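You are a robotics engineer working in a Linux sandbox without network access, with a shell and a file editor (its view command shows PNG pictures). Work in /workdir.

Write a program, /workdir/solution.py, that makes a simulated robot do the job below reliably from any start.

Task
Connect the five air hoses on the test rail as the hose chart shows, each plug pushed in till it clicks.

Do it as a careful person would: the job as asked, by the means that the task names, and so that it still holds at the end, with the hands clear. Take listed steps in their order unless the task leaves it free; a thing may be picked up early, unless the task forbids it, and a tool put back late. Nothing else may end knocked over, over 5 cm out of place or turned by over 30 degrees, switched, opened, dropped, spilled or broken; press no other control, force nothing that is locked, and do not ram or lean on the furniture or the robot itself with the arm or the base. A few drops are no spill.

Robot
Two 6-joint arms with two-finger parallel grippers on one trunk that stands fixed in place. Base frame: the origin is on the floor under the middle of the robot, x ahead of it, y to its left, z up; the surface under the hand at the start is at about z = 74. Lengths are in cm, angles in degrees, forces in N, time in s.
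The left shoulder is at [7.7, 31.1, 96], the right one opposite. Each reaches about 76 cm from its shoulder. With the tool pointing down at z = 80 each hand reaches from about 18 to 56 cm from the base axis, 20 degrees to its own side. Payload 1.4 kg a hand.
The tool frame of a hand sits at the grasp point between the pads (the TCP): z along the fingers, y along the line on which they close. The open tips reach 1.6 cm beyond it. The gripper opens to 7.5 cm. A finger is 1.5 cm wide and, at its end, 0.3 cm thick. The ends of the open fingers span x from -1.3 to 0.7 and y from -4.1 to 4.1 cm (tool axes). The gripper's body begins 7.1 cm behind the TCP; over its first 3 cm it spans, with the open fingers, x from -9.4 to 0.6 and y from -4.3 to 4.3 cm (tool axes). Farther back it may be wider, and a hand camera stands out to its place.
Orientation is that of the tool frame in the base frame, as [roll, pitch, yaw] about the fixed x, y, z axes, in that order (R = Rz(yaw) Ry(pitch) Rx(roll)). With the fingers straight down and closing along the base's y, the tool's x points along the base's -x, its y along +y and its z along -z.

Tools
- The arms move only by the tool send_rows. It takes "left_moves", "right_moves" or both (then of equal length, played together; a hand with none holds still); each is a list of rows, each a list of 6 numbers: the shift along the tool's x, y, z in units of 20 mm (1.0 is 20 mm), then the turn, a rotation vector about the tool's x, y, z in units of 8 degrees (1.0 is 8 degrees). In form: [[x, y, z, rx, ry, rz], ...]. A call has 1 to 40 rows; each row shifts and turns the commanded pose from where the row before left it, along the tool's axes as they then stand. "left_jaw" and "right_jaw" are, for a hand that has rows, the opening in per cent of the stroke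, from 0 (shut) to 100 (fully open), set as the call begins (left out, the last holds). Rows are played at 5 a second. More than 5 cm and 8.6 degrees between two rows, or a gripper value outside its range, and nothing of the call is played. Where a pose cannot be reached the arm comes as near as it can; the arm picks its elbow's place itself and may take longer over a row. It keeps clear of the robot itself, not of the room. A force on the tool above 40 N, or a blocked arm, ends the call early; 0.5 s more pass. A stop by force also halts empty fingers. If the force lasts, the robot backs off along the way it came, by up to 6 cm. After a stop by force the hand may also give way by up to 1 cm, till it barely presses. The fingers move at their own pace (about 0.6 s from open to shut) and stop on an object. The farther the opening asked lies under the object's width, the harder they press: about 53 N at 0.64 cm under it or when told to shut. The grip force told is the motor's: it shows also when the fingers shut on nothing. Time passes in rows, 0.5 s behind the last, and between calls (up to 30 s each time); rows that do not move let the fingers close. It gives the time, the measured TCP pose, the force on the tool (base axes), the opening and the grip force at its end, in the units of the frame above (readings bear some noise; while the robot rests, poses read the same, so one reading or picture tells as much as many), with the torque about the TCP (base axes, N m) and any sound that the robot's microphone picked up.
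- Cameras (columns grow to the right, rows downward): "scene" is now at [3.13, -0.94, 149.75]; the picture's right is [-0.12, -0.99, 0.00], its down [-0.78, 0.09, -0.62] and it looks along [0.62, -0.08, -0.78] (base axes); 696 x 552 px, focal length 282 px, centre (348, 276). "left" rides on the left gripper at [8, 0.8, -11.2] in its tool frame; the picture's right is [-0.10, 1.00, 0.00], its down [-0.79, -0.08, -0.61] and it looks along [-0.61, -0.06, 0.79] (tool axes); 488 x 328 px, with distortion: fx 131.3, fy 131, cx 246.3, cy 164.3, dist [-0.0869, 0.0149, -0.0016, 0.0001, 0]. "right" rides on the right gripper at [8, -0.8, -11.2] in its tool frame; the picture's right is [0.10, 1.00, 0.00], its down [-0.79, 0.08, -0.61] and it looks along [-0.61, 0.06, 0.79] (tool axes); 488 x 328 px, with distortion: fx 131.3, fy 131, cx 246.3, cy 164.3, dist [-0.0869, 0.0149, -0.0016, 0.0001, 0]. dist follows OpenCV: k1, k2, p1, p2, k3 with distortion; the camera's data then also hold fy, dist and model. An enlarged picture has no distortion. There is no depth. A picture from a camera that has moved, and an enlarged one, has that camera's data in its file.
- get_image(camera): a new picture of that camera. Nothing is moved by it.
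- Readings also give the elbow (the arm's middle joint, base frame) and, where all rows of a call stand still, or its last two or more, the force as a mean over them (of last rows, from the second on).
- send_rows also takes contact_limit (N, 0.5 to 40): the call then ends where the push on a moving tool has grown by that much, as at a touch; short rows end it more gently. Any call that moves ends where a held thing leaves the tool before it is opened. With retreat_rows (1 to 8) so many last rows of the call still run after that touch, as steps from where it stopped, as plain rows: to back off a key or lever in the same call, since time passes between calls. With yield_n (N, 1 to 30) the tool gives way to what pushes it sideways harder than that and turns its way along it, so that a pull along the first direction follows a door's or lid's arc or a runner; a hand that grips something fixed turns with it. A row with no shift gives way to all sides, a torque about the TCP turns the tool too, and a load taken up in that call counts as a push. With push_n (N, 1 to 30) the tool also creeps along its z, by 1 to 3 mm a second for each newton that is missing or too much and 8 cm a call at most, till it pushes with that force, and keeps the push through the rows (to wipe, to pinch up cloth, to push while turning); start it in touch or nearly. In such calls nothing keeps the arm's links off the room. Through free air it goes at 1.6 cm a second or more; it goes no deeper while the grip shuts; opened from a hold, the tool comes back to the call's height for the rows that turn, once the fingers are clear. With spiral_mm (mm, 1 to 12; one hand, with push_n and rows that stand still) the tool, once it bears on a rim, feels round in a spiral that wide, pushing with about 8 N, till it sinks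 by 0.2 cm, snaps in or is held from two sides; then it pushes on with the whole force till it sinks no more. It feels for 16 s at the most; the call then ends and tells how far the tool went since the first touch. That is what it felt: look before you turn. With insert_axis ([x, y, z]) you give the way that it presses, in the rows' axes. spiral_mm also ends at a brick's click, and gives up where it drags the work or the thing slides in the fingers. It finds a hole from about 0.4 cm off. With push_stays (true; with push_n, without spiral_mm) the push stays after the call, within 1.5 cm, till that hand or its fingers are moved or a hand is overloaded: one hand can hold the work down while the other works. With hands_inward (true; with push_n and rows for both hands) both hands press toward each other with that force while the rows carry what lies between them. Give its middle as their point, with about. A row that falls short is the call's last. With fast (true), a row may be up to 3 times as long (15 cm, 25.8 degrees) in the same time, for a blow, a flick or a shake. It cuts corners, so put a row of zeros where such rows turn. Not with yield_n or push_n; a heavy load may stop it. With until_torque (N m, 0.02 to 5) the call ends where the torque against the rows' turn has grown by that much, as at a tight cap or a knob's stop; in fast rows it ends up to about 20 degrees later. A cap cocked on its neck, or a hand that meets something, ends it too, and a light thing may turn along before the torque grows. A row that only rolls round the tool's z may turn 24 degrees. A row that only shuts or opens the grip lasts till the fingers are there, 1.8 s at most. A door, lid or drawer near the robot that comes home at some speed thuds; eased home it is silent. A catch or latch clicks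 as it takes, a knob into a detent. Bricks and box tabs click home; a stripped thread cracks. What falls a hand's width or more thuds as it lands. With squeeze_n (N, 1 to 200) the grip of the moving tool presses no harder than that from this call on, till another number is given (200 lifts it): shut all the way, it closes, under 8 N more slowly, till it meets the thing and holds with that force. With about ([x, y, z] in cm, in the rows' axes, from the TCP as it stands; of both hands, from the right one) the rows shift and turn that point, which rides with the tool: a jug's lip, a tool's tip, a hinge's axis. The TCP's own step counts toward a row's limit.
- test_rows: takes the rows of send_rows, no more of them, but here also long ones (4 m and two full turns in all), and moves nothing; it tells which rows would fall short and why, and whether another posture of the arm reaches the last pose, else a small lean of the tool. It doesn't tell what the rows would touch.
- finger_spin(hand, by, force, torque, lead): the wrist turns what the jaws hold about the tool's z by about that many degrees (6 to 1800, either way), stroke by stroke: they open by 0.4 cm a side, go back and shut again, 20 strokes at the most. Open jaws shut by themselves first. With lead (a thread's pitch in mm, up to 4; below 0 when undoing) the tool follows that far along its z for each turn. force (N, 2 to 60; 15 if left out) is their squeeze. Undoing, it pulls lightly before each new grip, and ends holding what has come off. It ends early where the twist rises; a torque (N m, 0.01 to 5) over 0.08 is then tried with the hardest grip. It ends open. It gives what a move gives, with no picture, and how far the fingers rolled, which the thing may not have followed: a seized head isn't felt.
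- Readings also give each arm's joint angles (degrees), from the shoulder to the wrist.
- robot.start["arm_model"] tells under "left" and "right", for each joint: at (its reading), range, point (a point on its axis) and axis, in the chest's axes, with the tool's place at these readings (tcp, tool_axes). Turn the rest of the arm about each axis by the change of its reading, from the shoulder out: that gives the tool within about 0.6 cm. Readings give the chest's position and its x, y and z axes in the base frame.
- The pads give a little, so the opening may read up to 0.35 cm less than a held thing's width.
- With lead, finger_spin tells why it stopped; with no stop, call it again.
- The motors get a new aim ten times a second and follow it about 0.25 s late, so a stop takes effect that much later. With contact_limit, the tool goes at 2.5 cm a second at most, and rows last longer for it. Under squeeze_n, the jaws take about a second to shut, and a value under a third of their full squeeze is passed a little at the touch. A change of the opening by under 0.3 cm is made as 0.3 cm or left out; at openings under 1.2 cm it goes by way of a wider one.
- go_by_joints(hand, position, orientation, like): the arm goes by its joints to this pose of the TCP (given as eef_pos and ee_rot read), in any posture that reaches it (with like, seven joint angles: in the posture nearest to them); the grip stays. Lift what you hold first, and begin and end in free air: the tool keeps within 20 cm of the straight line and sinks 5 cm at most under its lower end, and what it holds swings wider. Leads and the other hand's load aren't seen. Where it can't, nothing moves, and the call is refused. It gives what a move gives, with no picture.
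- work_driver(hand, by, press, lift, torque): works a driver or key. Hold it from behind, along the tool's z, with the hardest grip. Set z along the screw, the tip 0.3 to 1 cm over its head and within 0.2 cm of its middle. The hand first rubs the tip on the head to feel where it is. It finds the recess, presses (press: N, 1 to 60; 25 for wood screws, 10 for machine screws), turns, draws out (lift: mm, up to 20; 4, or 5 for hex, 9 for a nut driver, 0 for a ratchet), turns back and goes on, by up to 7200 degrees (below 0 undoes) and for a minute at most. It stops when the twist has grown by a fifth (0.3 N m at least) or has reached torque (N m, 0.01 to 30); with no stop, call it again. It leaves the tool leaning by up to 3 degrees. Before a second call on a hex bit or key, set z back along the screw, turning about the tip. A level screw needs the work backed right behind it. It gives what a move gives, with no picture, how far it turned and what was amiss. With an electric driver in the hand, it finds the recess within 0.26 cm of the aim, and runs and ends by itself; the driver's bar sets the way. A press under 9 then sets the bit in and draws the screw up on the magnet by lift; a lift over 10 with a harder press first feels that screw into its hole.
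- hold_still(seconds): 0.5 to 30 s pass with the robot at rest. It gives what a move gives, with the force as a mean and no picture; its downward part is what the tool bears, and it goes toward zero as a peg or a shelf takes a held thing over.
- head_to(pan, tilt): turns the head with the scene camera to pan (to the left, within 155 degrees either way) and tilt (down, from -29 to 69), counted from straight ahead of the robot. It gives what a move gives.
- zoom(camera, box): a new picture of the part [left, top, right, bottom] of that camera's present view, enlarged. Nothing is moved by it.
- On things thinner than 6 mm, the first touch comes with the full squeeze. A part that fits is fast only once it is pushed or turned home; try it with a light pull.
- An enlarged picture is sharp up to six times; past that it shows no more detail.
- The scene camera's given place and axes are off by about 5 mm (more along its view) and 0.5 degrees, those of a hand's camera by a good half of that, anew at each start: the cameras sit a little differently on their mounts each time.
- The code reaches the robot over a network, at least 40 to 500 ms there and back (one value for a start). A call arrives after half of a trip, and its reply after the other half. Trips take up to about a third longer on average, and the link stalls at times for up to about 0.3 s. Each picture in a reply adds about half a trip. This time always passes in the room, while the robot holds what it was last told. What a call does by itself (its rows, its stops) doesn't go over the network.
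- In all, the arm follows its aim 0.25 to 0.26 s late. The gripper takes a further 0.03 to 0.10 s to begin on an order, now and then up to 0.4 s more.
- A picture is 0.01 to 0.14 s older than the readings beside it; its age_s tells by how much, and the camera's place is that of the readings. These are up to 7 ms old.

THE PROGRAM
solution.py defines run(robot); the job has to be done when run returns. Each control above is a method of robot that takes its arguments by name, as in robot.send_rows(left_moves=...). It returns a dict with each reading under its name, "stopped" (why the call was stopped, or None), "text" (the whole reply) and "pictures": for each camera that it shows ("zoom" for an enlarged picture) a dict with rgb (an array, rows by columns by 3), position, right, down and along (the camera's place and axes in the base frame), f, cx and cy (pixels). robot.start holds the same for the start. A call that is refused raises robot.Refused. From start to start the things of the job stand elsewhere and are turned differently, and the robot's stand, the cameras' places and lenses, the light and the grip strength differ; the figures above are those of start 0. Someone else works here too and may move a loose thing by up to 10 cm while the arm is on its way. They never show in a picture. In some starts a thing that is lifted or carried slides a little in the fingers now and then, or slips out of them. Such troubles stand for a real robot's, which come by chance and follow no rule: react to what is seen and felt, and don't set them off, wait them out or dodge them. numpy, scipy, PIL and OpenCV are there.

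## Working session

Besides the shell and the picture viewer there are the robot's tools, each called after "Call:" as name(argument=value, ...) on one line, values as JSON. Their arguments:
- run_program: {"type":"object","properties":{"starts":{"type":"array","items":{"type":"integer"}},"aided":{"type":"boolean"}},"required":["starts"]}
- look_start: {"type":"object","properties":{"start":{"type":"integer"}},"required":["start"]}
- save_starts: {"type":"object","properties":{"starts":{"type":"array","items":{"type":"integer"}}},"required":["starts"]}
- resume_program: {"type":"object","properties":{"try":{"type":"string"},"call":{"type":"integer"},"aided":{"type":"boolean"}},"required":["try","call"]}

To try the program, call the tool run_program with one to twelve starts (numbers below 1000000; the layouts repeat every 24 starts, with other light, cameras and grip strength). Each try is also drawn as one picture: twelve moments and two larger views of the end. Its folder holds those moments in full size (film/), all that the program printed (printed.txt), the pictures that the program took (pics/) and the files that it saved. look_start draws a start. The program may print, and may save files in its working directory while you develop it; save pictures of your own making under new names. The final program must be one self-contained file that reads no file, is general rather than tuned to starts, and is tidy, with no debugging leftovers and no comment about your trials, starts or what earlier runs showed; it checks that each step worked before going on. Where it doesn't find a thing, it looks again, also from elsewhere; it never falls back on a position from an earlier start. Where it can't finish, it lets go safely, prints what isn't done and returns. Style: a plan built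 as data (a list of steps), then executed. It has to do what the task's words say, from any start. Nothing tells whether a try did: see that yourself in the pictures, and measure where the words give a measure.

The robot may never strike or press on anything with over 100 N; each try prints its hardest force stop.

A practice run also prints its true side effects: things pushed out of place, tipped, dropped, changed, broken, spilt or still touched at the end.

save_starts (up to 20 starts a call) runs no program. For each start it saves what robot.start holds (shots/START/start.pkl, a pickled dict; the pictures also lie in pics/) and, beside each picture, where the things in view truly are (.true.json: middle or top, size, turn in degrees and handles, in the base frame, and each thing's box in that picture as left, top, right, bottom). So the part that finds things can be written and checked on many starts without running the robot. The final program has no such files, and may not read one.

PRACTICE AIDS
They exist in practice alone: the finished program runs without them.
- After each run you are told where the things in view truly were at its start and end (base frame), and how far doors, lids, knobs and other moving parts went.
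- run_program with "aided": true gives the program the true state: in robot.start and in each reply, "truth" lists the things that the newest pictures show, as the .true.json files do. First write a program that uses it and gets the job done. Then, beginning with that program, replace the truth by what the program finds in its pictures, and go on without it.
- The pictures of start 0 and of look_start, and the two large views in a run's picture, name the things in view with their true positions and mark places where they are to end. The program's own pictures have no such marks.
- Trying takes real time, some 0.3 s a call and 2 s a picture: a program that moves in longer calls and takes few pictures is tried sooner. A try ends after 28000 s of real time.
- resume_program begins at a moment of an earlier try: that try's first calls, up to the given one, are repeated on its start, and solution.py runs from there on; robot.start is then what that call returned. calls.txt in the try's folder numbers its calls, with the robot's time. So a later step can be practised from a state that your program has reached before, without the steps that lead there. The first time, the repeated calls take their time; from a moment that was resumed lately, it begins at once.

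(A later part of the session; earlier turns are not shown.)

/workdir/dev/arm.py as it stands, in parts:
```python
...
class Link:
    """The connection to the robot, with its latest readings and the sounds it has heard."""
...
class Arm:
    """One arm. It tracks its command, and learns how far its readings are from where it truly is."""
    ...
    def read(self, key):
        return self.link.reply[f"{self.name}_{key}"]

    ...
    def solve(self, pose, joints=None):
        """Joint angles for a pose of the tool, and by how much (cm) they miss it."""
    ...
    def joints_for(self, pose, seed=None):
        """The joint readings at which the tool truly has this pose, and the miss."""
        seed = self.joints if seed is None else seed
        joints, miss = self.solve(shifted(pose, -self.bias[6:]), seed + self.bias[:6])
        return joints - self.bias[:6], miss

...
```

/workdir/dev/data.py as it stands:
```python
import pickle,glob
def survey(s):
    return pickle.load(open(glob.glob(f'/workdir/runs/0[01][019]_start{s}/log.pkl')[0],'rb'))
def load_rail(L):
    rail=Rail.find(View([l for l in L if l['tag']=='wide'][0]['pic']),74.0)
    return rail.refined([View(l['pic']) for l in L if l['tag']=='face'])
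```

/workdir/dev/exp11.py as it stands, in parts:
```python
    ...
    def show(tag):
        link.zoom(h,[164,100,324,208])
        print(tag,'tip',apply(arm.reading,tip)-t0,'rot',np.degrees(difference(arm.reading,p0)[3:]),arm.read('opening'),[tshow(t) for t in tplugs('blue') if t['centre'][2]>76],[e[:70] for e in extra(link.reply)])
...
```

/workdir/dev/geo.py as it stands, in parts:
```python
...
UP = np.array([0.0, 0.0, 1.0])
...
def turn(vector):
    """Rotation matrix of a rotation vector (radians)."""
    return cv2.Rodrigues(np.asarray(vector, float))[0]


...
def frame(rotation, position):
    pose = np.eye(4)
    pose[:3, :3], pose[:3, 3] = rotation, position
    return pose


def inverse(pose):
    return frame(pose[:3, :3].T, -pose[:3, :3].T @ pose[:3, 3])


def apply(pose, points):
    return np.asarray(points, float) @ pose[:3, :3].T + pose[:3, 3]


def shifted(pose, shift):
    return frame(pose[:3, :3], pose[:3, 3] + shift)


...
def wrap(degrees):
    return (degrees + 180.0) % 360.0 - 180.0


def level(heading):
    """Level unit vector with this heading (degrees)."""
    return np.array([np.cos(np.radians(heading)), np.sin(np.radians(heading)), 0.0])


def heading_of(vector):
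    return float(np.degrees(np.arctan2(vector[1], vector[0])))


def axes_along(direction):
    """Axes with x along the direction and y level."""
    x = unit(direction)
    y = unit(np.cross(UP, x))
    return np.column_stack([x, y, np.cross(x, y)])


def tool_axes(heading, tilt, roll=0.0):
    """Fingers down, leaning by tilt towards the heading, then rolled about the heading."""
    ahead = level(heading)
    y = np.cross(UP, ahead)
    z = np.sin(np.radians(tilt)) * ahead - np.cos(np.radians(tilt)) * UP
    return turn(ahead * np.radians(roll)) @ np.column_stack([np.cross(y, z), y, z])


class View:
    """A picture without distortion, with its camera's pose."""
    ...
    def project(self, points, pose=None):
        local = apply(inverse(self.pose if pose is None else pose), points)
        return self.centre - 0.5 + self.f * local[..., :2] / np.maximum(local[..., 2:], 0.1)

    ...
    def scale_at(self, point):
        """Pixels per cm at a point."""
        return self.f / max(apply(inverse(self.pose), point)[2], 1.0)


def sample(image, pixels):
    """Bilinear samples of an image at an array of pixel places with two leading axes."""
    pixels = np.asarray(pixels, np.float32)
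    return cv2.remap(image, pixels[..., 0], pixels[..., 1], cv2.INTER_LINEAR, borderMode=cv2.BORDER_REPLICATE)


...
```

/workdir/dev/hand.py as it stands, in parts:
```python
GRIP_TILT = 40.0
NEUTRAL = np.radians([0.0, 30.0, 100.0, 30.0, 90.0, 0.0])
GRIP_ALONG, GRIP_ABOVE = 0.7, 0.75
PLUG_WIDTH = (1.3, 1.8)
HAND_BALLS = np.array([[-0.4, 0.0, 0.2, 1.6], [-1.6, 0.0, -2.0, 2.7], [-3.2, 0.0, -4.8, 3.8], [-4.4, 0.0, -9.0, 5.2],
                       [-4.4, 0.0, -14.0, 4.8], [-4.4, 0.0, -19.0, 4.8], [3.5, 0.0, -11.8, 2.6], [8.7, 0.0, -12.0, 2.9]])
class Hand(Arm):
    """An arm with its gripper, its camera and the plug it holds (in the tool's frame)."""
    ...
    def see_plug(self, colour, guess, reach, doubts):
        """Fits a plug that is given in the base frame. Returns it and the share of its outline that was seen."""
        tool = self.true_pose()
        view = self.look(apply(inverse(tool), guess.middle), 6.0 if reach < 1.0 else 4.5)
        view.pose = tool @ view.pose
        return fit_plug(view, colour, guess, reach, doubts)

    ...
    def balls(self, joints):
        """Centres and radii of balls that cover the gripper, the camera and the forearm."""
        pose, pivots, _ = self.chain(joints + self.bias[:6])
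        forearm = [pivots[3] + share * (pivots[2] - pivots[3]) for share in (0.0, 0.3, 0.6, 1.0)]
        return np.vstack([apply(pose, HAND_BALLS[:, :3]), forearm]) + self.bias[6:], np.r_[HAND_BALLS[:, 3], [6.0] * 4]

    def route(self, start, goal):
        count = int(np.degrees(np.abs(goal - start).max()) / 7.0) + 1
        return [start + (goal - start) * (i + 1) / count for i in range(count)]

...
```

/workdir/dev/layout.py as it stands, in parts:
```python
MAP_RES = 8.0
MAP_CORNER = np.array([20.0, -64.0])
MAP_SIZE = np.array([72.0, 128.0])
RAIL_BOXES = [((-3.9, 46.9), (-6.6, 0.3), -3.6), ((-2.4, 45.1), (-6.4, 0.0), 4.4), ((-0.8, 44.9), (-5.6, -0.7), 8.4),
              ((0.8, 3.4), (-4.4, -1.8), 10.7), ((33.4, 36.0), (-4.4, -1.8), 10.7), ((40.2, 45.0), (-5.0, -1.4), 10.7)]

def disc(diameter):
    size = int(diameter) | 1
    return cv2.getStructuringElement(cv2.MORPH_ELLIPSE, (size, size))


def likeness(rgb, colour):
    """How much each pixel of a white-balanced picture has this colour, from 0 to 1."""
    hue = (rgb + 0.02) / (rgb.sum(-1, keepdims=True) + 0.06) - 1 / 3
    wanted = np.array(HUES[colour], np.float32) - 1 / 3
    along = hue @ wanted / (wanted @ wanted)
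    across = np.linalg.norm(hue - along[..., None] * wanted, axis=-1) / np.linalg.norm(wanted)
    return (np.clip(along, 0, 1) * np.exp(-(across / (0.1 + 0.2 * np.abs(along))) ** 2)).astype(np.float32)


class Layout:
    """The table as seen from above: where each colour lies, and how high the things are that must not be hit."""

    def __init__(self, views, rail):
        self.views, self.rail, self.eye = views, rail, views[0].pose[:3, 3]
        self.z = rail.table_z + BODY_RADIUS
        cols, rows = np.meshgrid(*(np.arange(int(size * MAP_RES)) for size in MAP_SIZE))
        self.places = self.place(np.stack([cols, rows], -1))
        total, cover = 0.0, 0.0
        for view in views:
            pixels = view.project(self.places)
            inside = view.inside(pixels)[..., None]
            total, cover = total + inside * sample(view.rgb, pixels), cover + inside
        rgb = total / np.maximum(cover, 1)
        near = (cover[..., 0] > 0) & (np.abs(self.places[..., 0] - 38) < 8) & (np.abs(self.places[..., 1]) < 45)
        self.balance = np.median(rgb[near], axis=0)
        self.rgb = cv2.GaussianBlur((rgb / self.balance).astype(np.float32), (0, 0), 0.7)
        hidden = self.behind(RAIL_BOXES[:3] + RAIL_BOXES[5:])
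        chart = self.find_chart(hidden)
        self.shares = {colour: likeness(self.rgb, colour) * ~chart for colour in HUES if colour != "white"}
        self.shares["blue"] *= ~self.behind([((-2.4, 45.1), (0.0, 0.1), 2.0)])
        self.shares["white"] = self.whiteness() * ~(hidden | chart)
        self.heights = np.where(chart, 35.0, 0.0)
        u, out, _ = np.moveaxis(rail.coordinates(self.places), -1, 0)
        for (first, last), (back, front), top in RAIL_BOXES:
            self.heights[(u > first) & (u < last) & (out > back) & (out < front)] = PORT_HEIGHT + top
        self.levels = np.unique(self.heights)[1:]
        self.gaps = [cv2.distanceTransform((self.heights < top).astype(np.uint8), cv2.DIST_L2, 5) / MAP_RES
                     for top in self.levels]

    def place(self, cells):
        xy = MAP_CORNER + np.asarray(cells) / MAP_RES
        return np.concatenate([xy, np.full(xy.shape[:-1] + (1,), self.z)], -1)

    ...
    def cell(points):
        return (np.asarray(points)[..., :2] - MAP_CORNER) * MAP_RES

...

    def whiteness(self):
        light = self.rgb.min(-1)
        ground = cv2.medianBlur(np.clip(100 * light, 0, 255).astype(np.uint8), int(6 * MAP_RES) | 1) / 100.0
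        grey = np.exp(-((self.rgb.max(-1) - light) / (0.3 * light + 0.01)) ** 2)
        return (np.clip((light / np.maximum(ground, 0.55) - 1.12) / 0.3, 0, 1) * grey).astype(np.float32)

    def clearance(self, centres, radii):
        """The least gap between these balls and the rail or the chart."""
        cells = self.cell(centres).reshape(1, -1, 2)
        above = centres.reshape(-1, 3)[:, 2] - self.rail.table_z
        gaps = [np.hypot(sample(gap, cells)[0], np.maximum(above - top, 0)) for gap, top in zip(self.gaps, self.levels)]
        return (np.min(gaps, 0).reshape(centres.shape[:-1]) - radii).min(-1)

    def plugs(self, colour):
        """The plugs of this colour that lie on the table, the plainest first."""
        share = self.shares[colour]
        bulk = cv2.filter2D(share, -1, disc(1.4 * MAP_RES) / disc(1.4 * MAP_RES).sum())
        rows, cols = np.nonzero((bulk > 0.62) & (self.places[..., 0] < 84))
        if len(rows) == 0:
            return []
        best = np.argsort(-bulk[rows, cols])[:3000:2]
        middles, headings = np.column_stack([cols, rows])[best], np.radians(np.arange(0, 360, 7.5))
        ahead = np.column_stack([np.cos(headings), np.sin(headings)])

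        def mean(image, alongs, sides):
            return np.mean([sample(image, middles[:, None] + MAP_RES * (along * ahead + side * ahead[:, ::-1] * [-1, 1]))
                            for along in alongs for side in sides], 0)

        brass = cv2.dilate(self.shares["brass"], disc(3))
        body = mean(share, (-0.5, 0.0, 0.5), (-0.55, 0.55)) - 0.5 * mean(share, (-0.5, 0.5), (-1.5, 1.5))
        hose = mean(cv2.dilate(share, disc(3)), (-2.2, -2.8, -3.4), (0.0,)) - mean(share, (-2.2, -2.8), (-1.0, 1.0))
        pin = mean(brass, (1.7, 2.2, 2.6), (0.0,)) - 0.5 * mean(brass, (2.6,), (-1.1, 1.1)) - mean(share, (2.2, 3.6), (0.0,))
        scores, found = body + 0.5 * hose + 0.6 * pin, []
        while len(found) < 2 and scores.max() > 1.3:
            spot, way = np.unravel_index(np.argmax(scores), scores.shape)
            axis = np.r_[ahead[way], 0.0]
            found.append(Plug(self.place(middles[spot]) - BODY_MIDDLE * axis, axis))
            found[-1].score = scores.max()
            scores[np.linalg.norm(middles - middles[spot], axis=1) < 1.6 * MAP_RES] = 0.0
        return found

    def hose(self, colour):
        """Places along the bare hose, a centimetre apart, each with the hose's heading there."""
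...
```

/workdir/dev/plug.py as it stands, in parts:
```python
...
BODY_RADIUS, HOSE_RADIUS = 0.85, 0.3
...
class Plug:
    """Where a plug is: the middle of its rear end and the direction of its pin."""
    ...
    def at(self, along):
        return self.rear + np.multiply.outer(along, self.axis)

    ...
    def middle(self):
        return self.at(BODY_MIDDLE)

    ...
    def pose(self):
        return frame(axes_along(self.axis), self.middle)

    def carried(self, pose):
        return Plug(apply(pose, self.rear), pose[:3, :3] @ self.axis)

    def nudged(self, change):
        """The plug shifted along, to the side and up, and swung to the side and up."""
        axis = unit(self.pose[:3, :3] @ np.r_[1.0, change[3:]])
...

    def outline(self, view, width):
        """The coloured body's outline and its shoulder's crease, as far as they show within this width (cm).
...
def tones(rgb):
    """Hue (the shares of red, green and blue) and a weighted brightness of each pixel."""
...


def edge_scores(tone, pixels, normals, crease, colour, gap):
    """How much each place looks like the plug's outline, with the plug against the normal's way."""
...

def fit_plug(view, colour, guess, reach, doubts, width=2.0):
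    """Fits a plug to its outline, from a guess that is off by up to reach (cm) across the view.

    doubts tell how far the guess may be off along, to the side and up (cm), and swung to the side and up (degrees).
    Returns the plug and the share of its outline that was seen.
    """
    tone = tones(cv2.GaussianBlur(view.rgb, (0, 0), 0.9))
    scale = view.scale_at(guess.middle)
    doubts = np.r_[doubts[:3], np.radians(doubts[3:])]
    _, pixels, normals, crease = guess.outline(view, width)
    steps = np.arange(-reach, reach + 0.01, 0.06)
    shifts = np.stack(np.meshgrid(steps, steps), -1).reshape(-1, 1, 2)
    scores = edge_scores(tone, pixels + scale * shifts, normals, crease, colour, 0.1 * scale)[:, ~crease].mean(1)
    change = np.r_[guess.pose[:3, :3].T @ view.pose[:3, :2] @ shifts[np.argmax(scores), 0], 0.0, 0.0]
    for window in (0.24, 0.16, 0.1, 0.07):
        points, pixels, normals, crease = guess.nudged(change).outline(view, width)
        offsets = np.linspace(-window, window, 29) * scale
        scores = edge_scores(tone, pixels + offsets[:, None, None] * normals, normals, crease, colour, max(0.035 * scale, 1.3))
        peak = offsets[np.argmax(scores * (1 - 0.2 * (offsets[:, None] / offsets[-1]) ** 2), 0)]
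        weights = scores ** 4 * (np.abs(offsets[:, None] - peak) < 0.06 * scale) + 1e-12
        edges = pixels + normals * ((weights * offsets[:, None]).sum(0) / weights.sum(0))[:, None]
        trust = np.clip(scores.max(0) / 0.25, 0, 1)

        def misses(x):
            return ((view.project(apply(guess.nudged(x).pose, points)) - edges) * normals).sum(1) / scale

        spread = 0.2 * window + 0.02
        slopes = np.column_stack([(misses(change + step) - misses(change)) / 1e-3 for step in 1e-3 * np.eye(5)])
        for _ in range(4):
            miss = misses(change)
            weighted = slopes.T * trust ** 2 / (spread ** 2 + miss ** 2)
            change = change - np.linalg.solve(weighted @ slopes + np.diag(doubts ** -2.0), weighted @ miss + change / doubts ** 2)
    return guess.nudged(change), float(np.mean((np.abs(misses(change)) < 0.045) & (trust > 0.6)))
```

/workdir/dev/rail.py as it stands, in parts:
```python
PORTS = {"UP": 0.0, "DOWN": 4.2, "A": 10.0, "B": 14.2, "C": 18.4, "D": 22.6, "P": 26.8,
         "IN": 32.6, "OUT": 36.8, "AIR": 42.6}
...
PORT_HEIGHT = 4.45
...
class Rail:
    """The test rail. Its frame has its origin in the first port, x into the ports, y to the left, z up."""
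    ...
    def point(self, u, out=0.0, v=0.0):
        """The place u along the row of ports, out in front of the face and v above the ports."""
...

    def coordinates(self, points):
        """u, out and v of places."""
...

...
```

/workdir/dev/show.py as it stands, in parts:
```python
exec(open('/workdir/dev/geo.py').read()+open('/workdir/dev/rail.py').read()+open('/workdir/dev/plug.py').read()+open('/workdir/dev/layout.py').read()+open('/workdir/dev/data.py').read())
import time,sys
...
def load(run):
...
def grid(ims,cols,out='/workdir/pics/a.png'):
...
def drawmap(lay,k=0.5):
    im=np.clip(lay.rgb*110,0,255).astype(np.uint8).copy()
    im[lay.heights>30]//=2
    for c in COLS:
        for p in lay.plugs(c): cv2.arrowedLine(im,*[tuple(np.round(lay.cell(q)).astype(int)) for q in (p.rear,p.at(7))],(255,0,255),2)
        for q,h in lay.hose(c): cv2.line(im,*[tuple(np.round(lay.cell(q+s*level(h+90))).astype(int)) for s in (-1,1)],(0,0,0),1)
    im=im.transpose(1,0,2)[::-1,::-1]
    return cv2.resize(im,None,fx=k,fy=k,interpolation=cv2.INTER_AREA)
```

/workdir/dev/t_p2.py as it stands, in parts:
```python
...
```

View /workdir/pics/a.png

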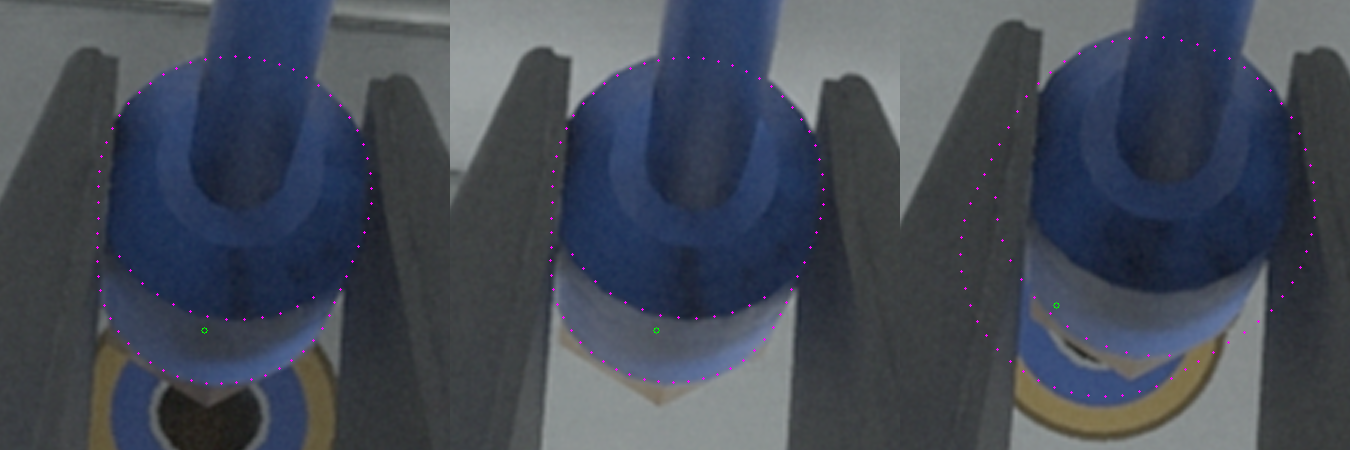

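```bash
cd /workdir/dev; python - <<'E'
s=open('plug.py').read()
i=s.index("def fit_plug(")
s=s[:i]+'''def fit_plug(view, colour, guess, reach, doubts, width=2.0):
    """Fits a plug to its outline, from a guess that is off by up to reach (cm) across the view.

    doubts tell how far the guess may be off along, to the side and up (cm), and swung to the side and up (degrees).
    Returns the plug and the share of its outline that was seen.
    """
    tone = tones(cv2.GaussianBlur(view.rgb, (0, 0), 0.9))
    scale = view.scale_at(guess.middle)
    doubts = np.r_[doubts[:3], np.radians(doubts[3:])]

    def refined(change):
        for window in (0.24, 0.16, 0.1, 0.07):
            points, pixels, normals, crease = guess.nudged(change).outline(view, width)
            offsets = np.linspace(-window, window, 29)[:, None]
            scores = edge_scores(tone, pixels + scale * offsets[..., None] * normals, normals, crease, colour,
                                 max(0.035 * scale, 1.3))
            peak = offsets[np.argmax(scores * (1 - 0.2 * (offsets / window) ** 2), 0), 0]
            weights = scores ** 4 * (np.abs(offsets - peak) < 0.06) + 1e-12
            edges = pixels + scale * normals * np.average(offsets + 0 * weights, 0, weights)[:, None]
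            trust = np.clip(scores.max(0) / 0.25, 0, 1)

            def misses(x):
                return ((view.project(apply(guess.nudged(x).pose, points)) - edges) * normals).sum(1) / scale

            slopes = np.column_stack([(misses(change + step) - misses(change)) / 1e-3 for step in 1e-3 * np.eye(5)])
            for _ in range(4):
                miss = misses(change)
                weighted = slopes.T * trust ** 2 / ((0.2 * window + 0.02) ** 2 + miss ** 2)
                change = change - np.linalg.solve(weighted @ slopes + np.diag(doubts ** -2.0),
                                                  weighted @ miss + change / doubts ** 2)
        seen = float(np.mean((np.abs(misses(change)) < 0.045) & (trust > 0.6)))
        return seen - 0.005 * np.sum((change / doubts) ** 2), seen, change

    _, pixels, normals, crease = guess.outline(view, width)
    steps = np.arange(-reach, reach + 0.01, 0.06)
    shifts = np.stack(np.meshgrid(steps, steps), -1).reshape(-1, 2)
    scores = edge_scores(tone, pixels + scale * shifts[:, None], normals, crease, colour, 0.1 * scale).mean(1)
    starts = [np.zeros(5)]
    for _ in range(3):
        shift = shifts[np.argmax(scores)]
        scores[np.linalg.norm(shifts - shift, axis=1) < 0.25] = 0.0
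        starts.append(np.r_[guess.pose[:3, :3].T @ view.pose[:3, :2] @ shift, 0.0, 0.0])
    _, seen, change = max(map(refined, starts), key=lambda fit: fit[0])
    return guess.nudged(change), seen
'''
open('plug.py','w').write(s)
s=open('hand.py').read()
s=s.replace("return fit_plug(view, colour, guess, reach, doubts)","return fit_plug(view, colour, guess, reach, doubts, 1.45 if self.held else 2.0)")
open('hand.py','w').write(s)
exec(open('show.py').read())
L=load('027'); ims=[l['pic']['rgb'][::1,::1] for l in L if l['tag']=='after']
print([ (t['name'],t.get('corners'),t.get('top_z')) for t in [l for l in L if l['tag']=='after'][-1]['truth'] if t['name']=='blue air hose'])
grid([cv2.resize(i,None,fx=.7,fy=.7,interpolation=cv2.INTER_AREA) for i in ims],2)
E
python t_p2.py >/dev/null; python - <<'E'
import os; os.chdir('/workdir/dev')
exec(open('show.py').read())
L=load('027'); ims=[l['pic']['rgb'] for l in L if l['tag']=='after']
grid([cv2.resize(i,None,fx=.7,fy=.7,interpolation=cv2.INTER_AREA) for i in ims],2,'/workdir/pics/b.png')
E
python t_p2.py
```

```text
[('blue air hose', [[37.5, -17.4, 77.2], [45.8, -21.2, 78.5], [45.9, -5.6, 78.5], [38.7, -8.4, 77.6]], 78.5)]
[49.19 20.41 78.21] 0.3287482310819281
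   q0.85 d [ 0.19  0.04 -0.07] tip [ 0.19  0.04 -0.01] dpitch 1.3
   q0.88 d [ 0.35 -0.03 -0.15] tip [ 0.35 -0.04 -0.11] dpitch 0.7
   q0.85 d [ 0.35 -0.02 -0.14] tip [ 0.35  0.01 -0.08] dpitch 1.3
```

View /workdir/pics/b.png

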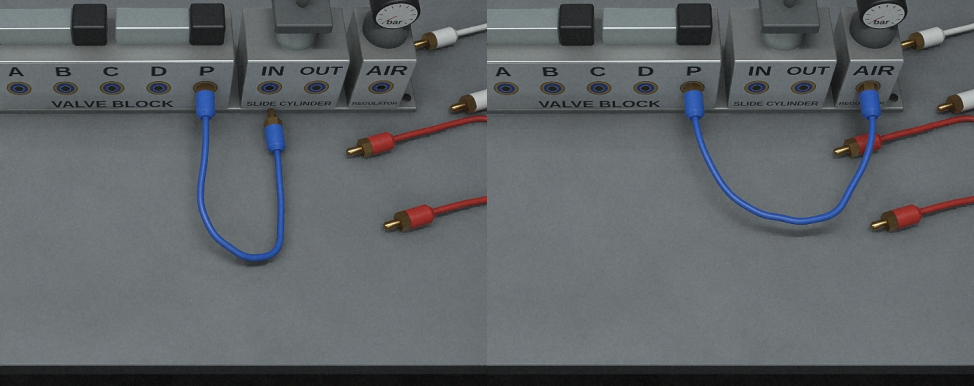

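```bash
cd /workdir/dev; python - <<'E'
s=open('layout.py').read()
s=s.replace('''    def __init__(self, views, rail):
''','''    def __init__(self, views, rail, filled):
''')
i=s.index("        self.shares[\"white\"]"); j=s.index("    def place(")
s=s[:i]+'''        ground = cv2.medianBlur(np.clip(100 * self.rgb.min(-1), 0, 255).astype(np.uint8), int(6 * MAP_RES) | 1) / 100.0
        self.to_edge = distances((ground < 0.42) & ~hidden)
        self.shares["white"] = self.whiteness(ground) * ~(hidden | chart) * (self.to_edge > 1.5)
        heights = np.where(chart, CHART_HEIGHT, 0.0)
        u, out, _ = np.moveaxis(rail.coordinates(self.places), -1, 0)
        plugged = [((PORTS[port] - 0.9, PORTS[port] + 0.9), (0.0, 3.3), 0.9) for port in filled]
        for (first, last), (back, front), top in RAIL_BOXES + plugged:
            box = (u > first) & (u < last) & (out > back) & (out < front)
            heights[box] = np.maximum(heights[box], PORT_HEIGHT + top)
        self.levels = np.unique(heights)[1:]
        self.gaps = [distances(heights >= top) for top in self.levels]

'''+s[j:]
s=s.replace('''def likeness(''','''def distances(mask):
    """How far (cm) each cell of the map is from the nearest marked one."""
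    return cv2.distanceTransform((~mask).astype(np.uint8), cv2.DIST_L2, 5) / MAP_RES


def likeness(''')
s=s.replace("MAP_SIZE = np.array([72.0, 128.0])\n","MAP_SIZE = np.array([72.0, 128.0])\nCHART_HEIGHT = 32.0\n")
s=s.replace('''    def whiteness(self):
        light = self.rgb.min(-1)
        ground = cv2.medianBlur(np.clip(100 * light, 0, 255).astype(np.uint8), int(6 * MAP_RES) | 1) / 100.0
''','''    def whiteness(self, ground):
        light = self.rgb.min(-1)
''')
i=s.index("    def clearance("); j=s.index("    def plugs(")
s=s[:i]+'''    def read(self, image, points):
        cells = self.cell(points)
        return sample(image, cells.reshape(-1, *cells.shape[-2:])).reshape(cells.shape[:-1])

    def clearance(self, centres, radii):
        """The least gap between these balls and the rail or the chart."""
        above = centres[..., 2] - self.rail.table_z
        gaps = [np.hypot(self.read(gap, centres), np.maximum(above - top, 0)) for gap, top in zip(self.gaps, self.levels)]
        return (np.min(gaps, 0) - radii).min(-1)

    def to_others(self, colour):
        """How far each cell is from the hoses of other colours."""
        others = np.max([share for name, share in self.shares.items() if name not in (colour, "brass")], 0)
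        return distances(cv2.morphologyEx((others > 0.5).astype(np.uint8), cv2.MORPH_OPEN, disc(3)) > 0)

'''+s[j:]
s=s.replace("            found[-1].score = scores.max()\n","")
open('layout.py','w').write(s)
s=open('show.py').read()
s=s.replace("im[lay.heights>30]//=2","im[(lay.gaps[-1]==0)|(lay.to_edge==0)]//=2")
open('show.py','w').write(s)
E
cat > plan.py <<'E'


PARKED = np.array([26.0, 46.0, 102.0])
CARRY_HEIGHT = 27.0
FINGER_OPENING = 3.6


def parked(hand):
    return frame(tool_axes(0.0, 0.0), PARKED * [1, hand.side, 1])


def grip_pose(plug):
    """The pose of the tool that holds a plug for pushing it in."""
    axes = axes_along(plug.axis)
    return frame(axes @ tool_axes(0.0, GRIP_TILT), plug.at(GRIP_ALONG) + GRIP_ABOVE * axes[:, 2])


def pinch_pose(place, heading, tilt):
    """The pose of the tool whose fingertips stand on the table to both sides of the hose."""
    axes = tool_axes(heading, tilt)
    return frame(axes, place - HOSE_RADIUS * UP - axes @ FINGERTIP)


class Grasp:
    """A way for a hand to take a hose: the tool's pose, the joint angles on the way up from it, and the plug, if any."""

    def __init__(self, hand, pose, ascent, plug=None):
        self.hand, self.pose, self.ascent, self.plug = hand, pose, ascent, plug


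class Planner:
    """Chooses how to take one hose and where to lay it down, from one look at the table."""

    def __init__(self, layout, hands, colour):
        self.layout, self.hands = layout, hands
        self.plugs, self.spots = layout.plugs(colour), layout.hose(colour)
        self.others = layout.to_others(colour)
        self.points = np.array([place for place, _ in self.spots] + [plug.at(s) for plug in self.plugs for s in (0.5, 2.2, 4.0)])

    def ascent(self, hand, pose, margin):
        """Joint angles from a pose up to the carrying height that keep this far (cm) from the rail and the chart."""
        inward = level(heading_of(hand.pivots[0] - pose[:3, 3]))
        for lean in (0.0, 0.3, 0.6, -0.3):
            path = [NEUTRAL]
            for rise in (0.0, 4.0, 8.0, 13.0, 19.0, CARRY_HEIGHT):
                joints = hand.reaches(shifted(pose, rise * UP + lean * max(rise - 4.0, 0.0) * inward), path[-1])
                if joints is None or self.layout.clearance(*hand.balls(joints)) < margin:
                    break
                path.append(joints)
            else:
                way = hand.route(path[-1], hand.joints_for(parked(hand), NEUTRAL)[0])
                if all(self.layout.clearance(*hand.balls(joints)) > margin for joints in way):
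                    return path[1:]
            if len(path) < 3:
                break
        return None

    def finger_room(self, pose):
        """How far the open fingers at this pose are from the other hoses."""
        marks = [[x, y, FINGERTIP[2] + min(x, 0.0)] for x in (-1.2, 0.5) for y in np.linspace(-0.55, 0.55, 5) * FINGER_OPENING]
        return float(self.layout.read(self.others, apply(pose, marks)).min())

    def side_of(self, plug):
        """1 where the rest of the hose lies to the right of the plug, else -1."""
        return -np.sign(apply(inverse(plug.pose), self.points)[:, 1].mean())

    def plug_grasp(self, plugs, hands):
        """The easiest grasp of one of these plugs by one of these hands."""
        pairs = [(hand.strain(plug.middle, plug.heading), hand, plug) for hand in hands for plug in plugs]
        for _, hand, plug in sorted(pairs, key=lambda pair: pair[0]):
            pose = grip_pose(plug)
            ascent = self.ascent(hand, pose, 0.4) if self.finger_room(pose) > 0.3 else None
            if ascent:
                return Grasp(hand, pose, ascent, plug)
        return None

    def hose_grasp(self):
        """The easiest grasp of the bare hose."""
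        options = []
        for hand in self.hands:
            for place, along in self.spots:
                for heading in (along, along + 180.0):
                    for tilt in (0.0, 15.0, 30.0, 42.0):
                        pose = pinch_pose(place, heading, tilt)
                        room = self.finger_room(pose)
                        gap = float(self.layout.clearance(apply(pose, HAND_BALLS[:, :3]), HAND_BALLS[:, 3]))
                        strain = hand.strain(place, heading, tilt)
                        if room > 0.3 and gap > 1.0 and strain < 5.0:
                            options.append((strain + 1.0 / room + 4.0 / gap, gap, hand, pose))
        for _, gap, hand, pose in sorted(options, key=lambda option: option[0])[:150]:
            ascent = self.ascent(hand, pose, min(0.7 * gap, 2.5))
            if ascent:
                return Grasp(hand, pose, ascent)
        return None

    def placing(self, grasp, plug, hands):
        """Where to lay the grasped hose down, so that one of these hands can take this plug of it."""
        layout, held = self.layout, grasp.pose[:3, 3]
        heading, tilt = heading_of(grasp.pose[:3, 1]) - 90.0, np.degrees(np.arccos(-grasp.pose[2, 2]))
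        xs, ys = np.meshgrid(np.arange(27.0, 60.0, 1.5), np.arange(-51.0, 52.0, 1.5))
        goals, options = np.column_stack([xs.ravel(), ys.ravel(), np.full(xs.size, held[2])]), []
        for swing in np.arange(-180.0, 180.0, 10.0):
            spin = turn(np.radians(swing) * UP)
            points = goals[:, None] + (self.points - held) @ spin.T
            places, pointing = goals + spin @ (plug.middle - held), plug.heading + swing
            room = np.minimum(layout.read(layout.gaps[0], points).min(1) - 1.0, layout.read(layout.to_edge, points).min(1) - 1.0)
            apart = layout.read(self.others, points).min(1)
            cost = (grasp.hand.strain(goals, heading + swing, tilt) + np.min([hand.strain(places, pointing) for hand in hands], 0)
                    + (np.maximum(5.0 - room, 0) / 2.5) ** 2 + (np.maximum(4.5 - apart, 0) / 2.2) ** 2)
            options += [(cost[i], frame(spin @ grasp.pose[:3, :3], goals[i])) for i in np.argsort(cost + 99 * (room < 1))[:12]]
        for _, pose in sorted(options, key=lambda option: option[0])[:120]:
            ascent = self.ascent(grasp.hand, pose, 1.0)
            if ascent:
                return Grasp(grasp.hand, pose, ascent)
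        return None
E
python - <<'E'
s=open('/workdir/dev/hand.py').read()
s=s.replace("PLUG_WIDTH = (1.3, 1.8)\n","PLUG_WIDTH, HOSE_WIDTH = (1.3, 1.8), (0.2, 1.8)\nFINGERTIP = np.array([0.5, 0.0, 1.6])\n")
s=s.replace('''    def route(self''','''    def reaches(self, pose, seed=NEUTRAL):
        """The joint angles for a true pose, or None where it is beyond the arm or near its limits."""
        joints, miss = self.joints_for(pose, seed)
        spare = np.degrees(np.minimum(joints - self.limits[0], self.limits[1] - joints))
        return joints if miss < 0.05 and (spare > [4.0, 4.0, 6.0, 4.0, 10.0, 4.0]).all() and joints[2] > np.radians(33.0) else None

    def strain(self, places, heading, tilt=GRIP_TILT):
        """How awkward it is to work at these places with this heading: 0 is easy, 2 is about the limit."""
        wrist = places - (24.0 * np.sin(np.radians(tilt)) - 4.4 * np.cos(np.radians(tilt))) * level(heading) - self.pivots[0]
        twist = wrap(heading - np.degrees(np.arctan2(wrist[..., 1], wrist[..., 0])))
        return ((np.hypot(wrist[..., 0], wrist[..., 1]) - 34.0) / 14.0) ** 2 + (twist / 80.0) ** 2

    def route(self''')
open('/workdir/dev/hand.py','w').write(s)
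s=open('/workdir/dev/show.py').read()
s=s.replace("open('/workdir/dev/data.py').read()","open('/workdir/dev/arm.py').read()+open('/workdir/dev/hand.py').read()+open('/workdir/dev/plan.py').read()+open('/workdir/dev/data.py').read()",1)
s+='''
def fake_hands(s):
    st=pickle.load(open(f'/workdir/shots/{s}/start.pkl','rb'))
    class R:
        start=st
        def get_image(camera): return st
    link=Link(R); return [Hand(link,n) for n in ('left','right')]
'''
open('/workdir/dev/show.py','w').write(s)
E
rm -f ../pics/rails.pkl; cat > t_plan.py <<'E'
exec(open('show.py').read())
import os
if not os.path.exists('/workdir/pics/rails.pkl'):
    pickle.dump([load_rail(survey(s)).pose for s in range(24)],open('/workdir/pics/rails.pkl','wb'))
RP=pickle.load(open('/workdir/pics/rails.pkl','rb'))
FIRST={'blue':('AIR',-1),'red':('UP',1),'white':('OUT',-1),'green':('IN',-1),'yellow':('DOWN',1)}
for s in [int(a) for a in sys.argv[1:]] or range(24):
    L=survey(s); rail=Rail(RP[s]); t0=time.time(); H=fake_hands(s)
    lay=Layout([View(l['pic']) for l in L if l['tag']=='table'],rail,[]); txt=''
    for c,(port,side) in FIRST.items():
        P=Planner(lay,H,c)
        able=[h for h in H if h.reaches(grip_pose(Plug(rail.point(PORTS[port],1.5),rail.pose[:3,0]))) is not None]
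        want=[p for p in P.plugs if P.side_of(p)==side]
        g=P.plug_grasp(want,able); k='D'
        if g is None: g=P.plug_grasp(P.plugs,H); k='p'
        if g is None: g=P.hose_grasp(); k='h'
        txt+=f" | {c[0]}{len(able)}{len(want)} "+('NONE' if g is None else k+g.hand.name[0])
        if g is not None and k=='h': txt+=f" t{np.degrees(np.arccos(-g.pose[2,2])):.0f} c{min(lay.clearance(*g.hand.balls(q)) for q in g.ascent):.1f}"
        if g is not None and k!='D' and P.plugs:
            p=(want or P.plugs)[0]; pl=P.placing(g,p,able)
            if pl is None: txt+=' NOPLACE'
            else:
                m=p.carried(pl.pose@inverse(g.pose)); txt+=f" ({m.middle[0]:.0f},{m.middle[1]:.0f},{m.heading:.0f}){'' if P.plug_grasp([m],able) else '?'}"
        lay.shares[c]*=0
    print(s,txt,'%.1fs'%(time.time()-t0))
E
python t_plan.py
```

```text
0  | b11 Dr | r11 hr t30 c19.4 (34,14,82)? | w11 pr (48,-51,-23) | g21 hl t30 c15.9 (32,-1,-105) | y11 hl t42 c13.1 (54,42,-20) 1.6s
1  | b11 Dr | r10 NONE | w11 hr t42 c10.1 (51,-49,12) | g21 Dl | y11 hl t42 c9.3 (51,46,-20) 1.2s
2  | b21 Dr | r11 hr t42 c15.8 (34,15,88)? | w21 hr t42 c7.6 (51,-49,12) | g21 Dl | y11 hl t42 c10.6 (41,2,-92) 1.3s
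3  | b11 Dr | r11 hr t30 c7.6 (35,12,85)? | w11 hr t42 c13.0 (40,-0,92) | g21 hl t42 c13.6 (33,-1,-102) | y11 NONE 1.8s
4  | b11 Dr | r11 pr (41,5,2) | w11 hr t42 c12.6 (40,3,88) | g21 Dl | y11 hl t42 c15.0 (51,42,-35) 1.3s
5  | b11 pl (42,-1,10) | r11 hr t42 c4.6 (34,15,90)? | w11 hr t42 c14.0 (53,-43,23) | g21 hl t42 c13.5 (38,6,92) | y11 pl (52,39,7) 1.6s
6  | b11 Dr | r11 pr (40,5,17) | w11 hr t42 c16.2 (51,-45,28) | g21 Dl | y11 hl t42 c9.9 (51,49,-15) 1.1s
7  | b11 Dr | r11 hr t30 c18.9 (33,13,88)? | w11 NONE | g21 hl t15 c19.2 (47,38,-30) | y11 hl t42 c9.3 (54,49,3) 1.9s
8  | b11 Dr | r11 hr t15 c13.1 (35,13,70)? | w11 hr t42 c3.4 (56,-42,8) | g21 hl t30 c10.6 (44,32,-60) | y11 pl (49,46,13) 1.5s
9  | b11 Dr | r11 hr t30 c17.8 (33,15,92)? | w11 hr t42 c9.9 (54,-46,8) | g11 hl t42 c12.5 (37,6,92) | y21 hl t42 c14.4 (52,38,-35) 2.0s
10  | b11 Dr | r11 hr t42 c17.0 (34,14,95)? | w11 hr t42 c14.1 (39,5,88) | g21 Dl | y11 hl t42 c15.3 (51,46,-20) 1.3s
11  | b11 Dr | r11 pr (42,1,-10) | w11 hr t42 c11.3 (51,-40,38) | g21 hl t30 c8.6 (45,38,-48) | y11 hl t42 c8.3 (53,41,-28) 1.3s
12  | b11 Dr | r11 hr t42 c15.9 (32,-0,180)? | w11 hr t42 c10.7 (54,-47,5) | g11 pl (38,-6,-23) | y21 hl t42 c13.6 (51,45,-23) 1.7s
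13  | b11 Dr | r11 pr (41,5,15) | w11 hr t42 c13.8 (39,3,90) | g11 pl (38,-8,-30) | y21 hl t42 c11.3 (53,41,-28) 1.4s
14  | b11 Dr | r11 hr t30 c12.5 (38,-5,-90) | w11 hr t42 c9.5 (52,-45,25) | g11 hl t30 c15.0 (33,-12,-85)? | y21 hl t42 c14.4 (49,44,-35) 1.9s
15  | b11 Dr | r11 hr t15 c5.9 NOPLACE | w11 hr t42 c17.0 (40,5,85) | g11 hl t15 c11.7 (34,-13,-78)? | y21 hl t42 c3.0 (50,44,-32) 2.8s
16  | b21 Dl | r11 hr t30 c19.6 (33,13,93)? | w21 hr t42 c16.6 (42,5,65) | g21 hl t30 c15.8 (32,-3,-103) | y11 NONE 1.8s
17  | b11 Dr | r11 hr t30 c17.7 (36,13,65)? | w11 hr t42 c11.3 (42,5,75) | g21 hl t15 c14.4 (47,38,-30) | y11 hl t42 c15.7 (41,-1,-88) 1.7s
18  | b11 Dr | r11 hr t15 c6.6 NOPLACE | w11 hr t42 c13.9 (51,-43,30) | g21 hl t30 c15.5 (51,33,-35) | y11 hl t42 c13.4 (55,46,-0) 3.0s
19  | b11 Dr | r11 hr t15 c11.1 (39,-10,-100) | w11 hr t42 c7.4 (42,-7,100) | g11 hl t30 c21.3 (35,-15,-75)? | y21 pl (52,39,7) 2.1s
20  | b11 Dr | r11 hr t15 c17.7 NOPLACE | w11 hr t42 c15.1 (53,-41,28) | g21 NONE | y11 hl t42 c12.3 (54,46,-7) 2.4s
21  | b11 Dr | r11 pr (42,6,12) | w11 hr t42 c14.4 (42,1,88) | g21 Dl | y11 hl t42 c9.5 (43,1,-82) 1.1s
22  | b11 Dr | r11 pr (40,6,23) | w20 hr t42 c9.0 (49,-32,50) | g20 hl t42 c4.4 (52,39,-35) | y11 hl t42 c10.4 (42,3,-88) 1.4s
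23  | b11 Dr | r11 hr t30 c17.0 (37,-6,-135)? | w11 hr t42 c17.4 (51,-47,20) | g21 Dl | y11 hl t42 c9.2 (42,-2,-80) 1.5s
```

```bash
cd /workdir/dev; cat > t_none.py <<'E'
exec(open('show.py').read())
RP=pickle.load(open('/workdir/pics/rails.pkl','rb')); ims=[]
for s,c in ((1,'red'),(3,'yellow'),(7,'white'),(16,'yellow'),(20,'green')):
    L=survey(s); rail=Rail(RP[s]); H=fake_hands(s)
    lay=Layout([View(l['pic']) for l in L if l['tag']=='table'],rail,[]); P=Planner(lay,H,c)
    ims.append(drawmap(lay,0.45))
    out=[]
    for hand in H:
      for place,along in P.spots:
        for heading in (along,along+180):
          for tilt in (-20,0,15,30,42,46):
            pose=pinch_pose(place,heading,tilt); st=hand.strain(place,heading,tilt)
            if st>7: continue
            q,miss=hand.joints_for(pose,NEUTRAL)
            gap=float(lay.clearance(*hand.balls(q)))
            out.append((round(miss,1)+max(0,1-gap),st,hand.name,place[:2].round(),round(wrap(heading)),tilt,round(gap,1),round(P.finger_room(pose),1),np.degrees(q).round()))
    print(s,c,len(P.spots))
    for o in sorted(out,key=lambda o:o[:2])[:4]: print('  ',*o)
grid(ims,3)
E
python t_none.py
```

```text
1 red 14
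   1.0007812500000002 3.8276672280389805 right [ 65. -28.] 124 -20 -0.0 1.7 [  12.   79.   34.   59.  108. -114.]
   2.4 3.298811182827009 right [ 72. -28.] 50 46 6.6 0.1 [ -5.  95.   2.  51.  54. -45.]
   2.66171875 3.5072462669142634 right [ 64. -27.] -69 46 -0.7 2.3 [ 13.  83.  24.  63. 135.  77.]
   2.74375 2.619813652770901 right [ 65. -28.] -56 42 -1.7 1.4 [  9.  75.  41.  44. 127.  58.]
3 yellow 19
   1.2 2.3804133349112964 left [75. 42.] 16 46 11.1 18.1 [-9. 95.  5. 33. 95.  5.]
   2.1 2.854021481554091 left [74. 41.] 40 46 5.4 16.0 [ -5.  96.   2.  41. 115.  26.]
   2.5 2.668325206404933 left [76. 42.] -1 46 13.1 18.9 [-11.  97.   2.  35.  81.  -8.]
   3.0 2.6991111661322438 left [75. 42.] 16 42 10.9 18.1 [-9. 94.  6. 37. 95.  5.]
7 white 18
   0.0 1.91064257777009 right [ 71. -45.] -2 46 12.3 14.8 [-15.  78.  40.  17.  81.  -9.]
   0.0 2.106754951606521 right [ 70. -44.] -42 46 6.2 16.1 [ -8.  77.  42.  21. 114.  25.]
   0.0 2.3270590948932335 right [ 70. -44.] -42 42 6.8 15.9 [ -8.  85.  24.  35. 112.  26.]
   0.1 2.1882370795278767 right [ 71. -45.] -2 42 11.9 14.7 [-14.  90.  14.  35.  81. -10.]
16 yellow 19
   0.0 1.7518323608118396 left [68. 55.] 24 46 11.9 15.4 [-22.  76.  45.  13.  92.   2.]
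   0.0 2.0299321332079434 left [68. 55.] 24 42 12.2 15.2 [-22.  84.  28.  27.  91.   2.]
   0.0 2.1805746715581424 left [67. 54.] 52 46 5.5 16.0 [-16.  79.  39.  22. 115.  27.]
   0.0 2.2192808768428156 left [69. 55.] 4 46 13.6 14.5 [-25.  89.  19.  28.  75. -15.]
20 green 19
   0.0 0.47980437181927094 left [63. 36.] 19 46 4.1 0.0 [ -3.  52.  91.  -8. 102.  11.]
   0.0 0.53420426863327 left [64. 36.] 15 46 5.5 0.1 [-4. 54. 88. -8. 97.  7.]
   0.0 0.6127508474988086 left [63. 36.] 19 42 4.6 0.0 [ -4.  54.  86.  -0. 101.  12.]
   0.0 0.6248802782047248 left [65. 36.] 2 46 8.8 0.2 [-7. 56. 84. -6. 86. -4.]
```

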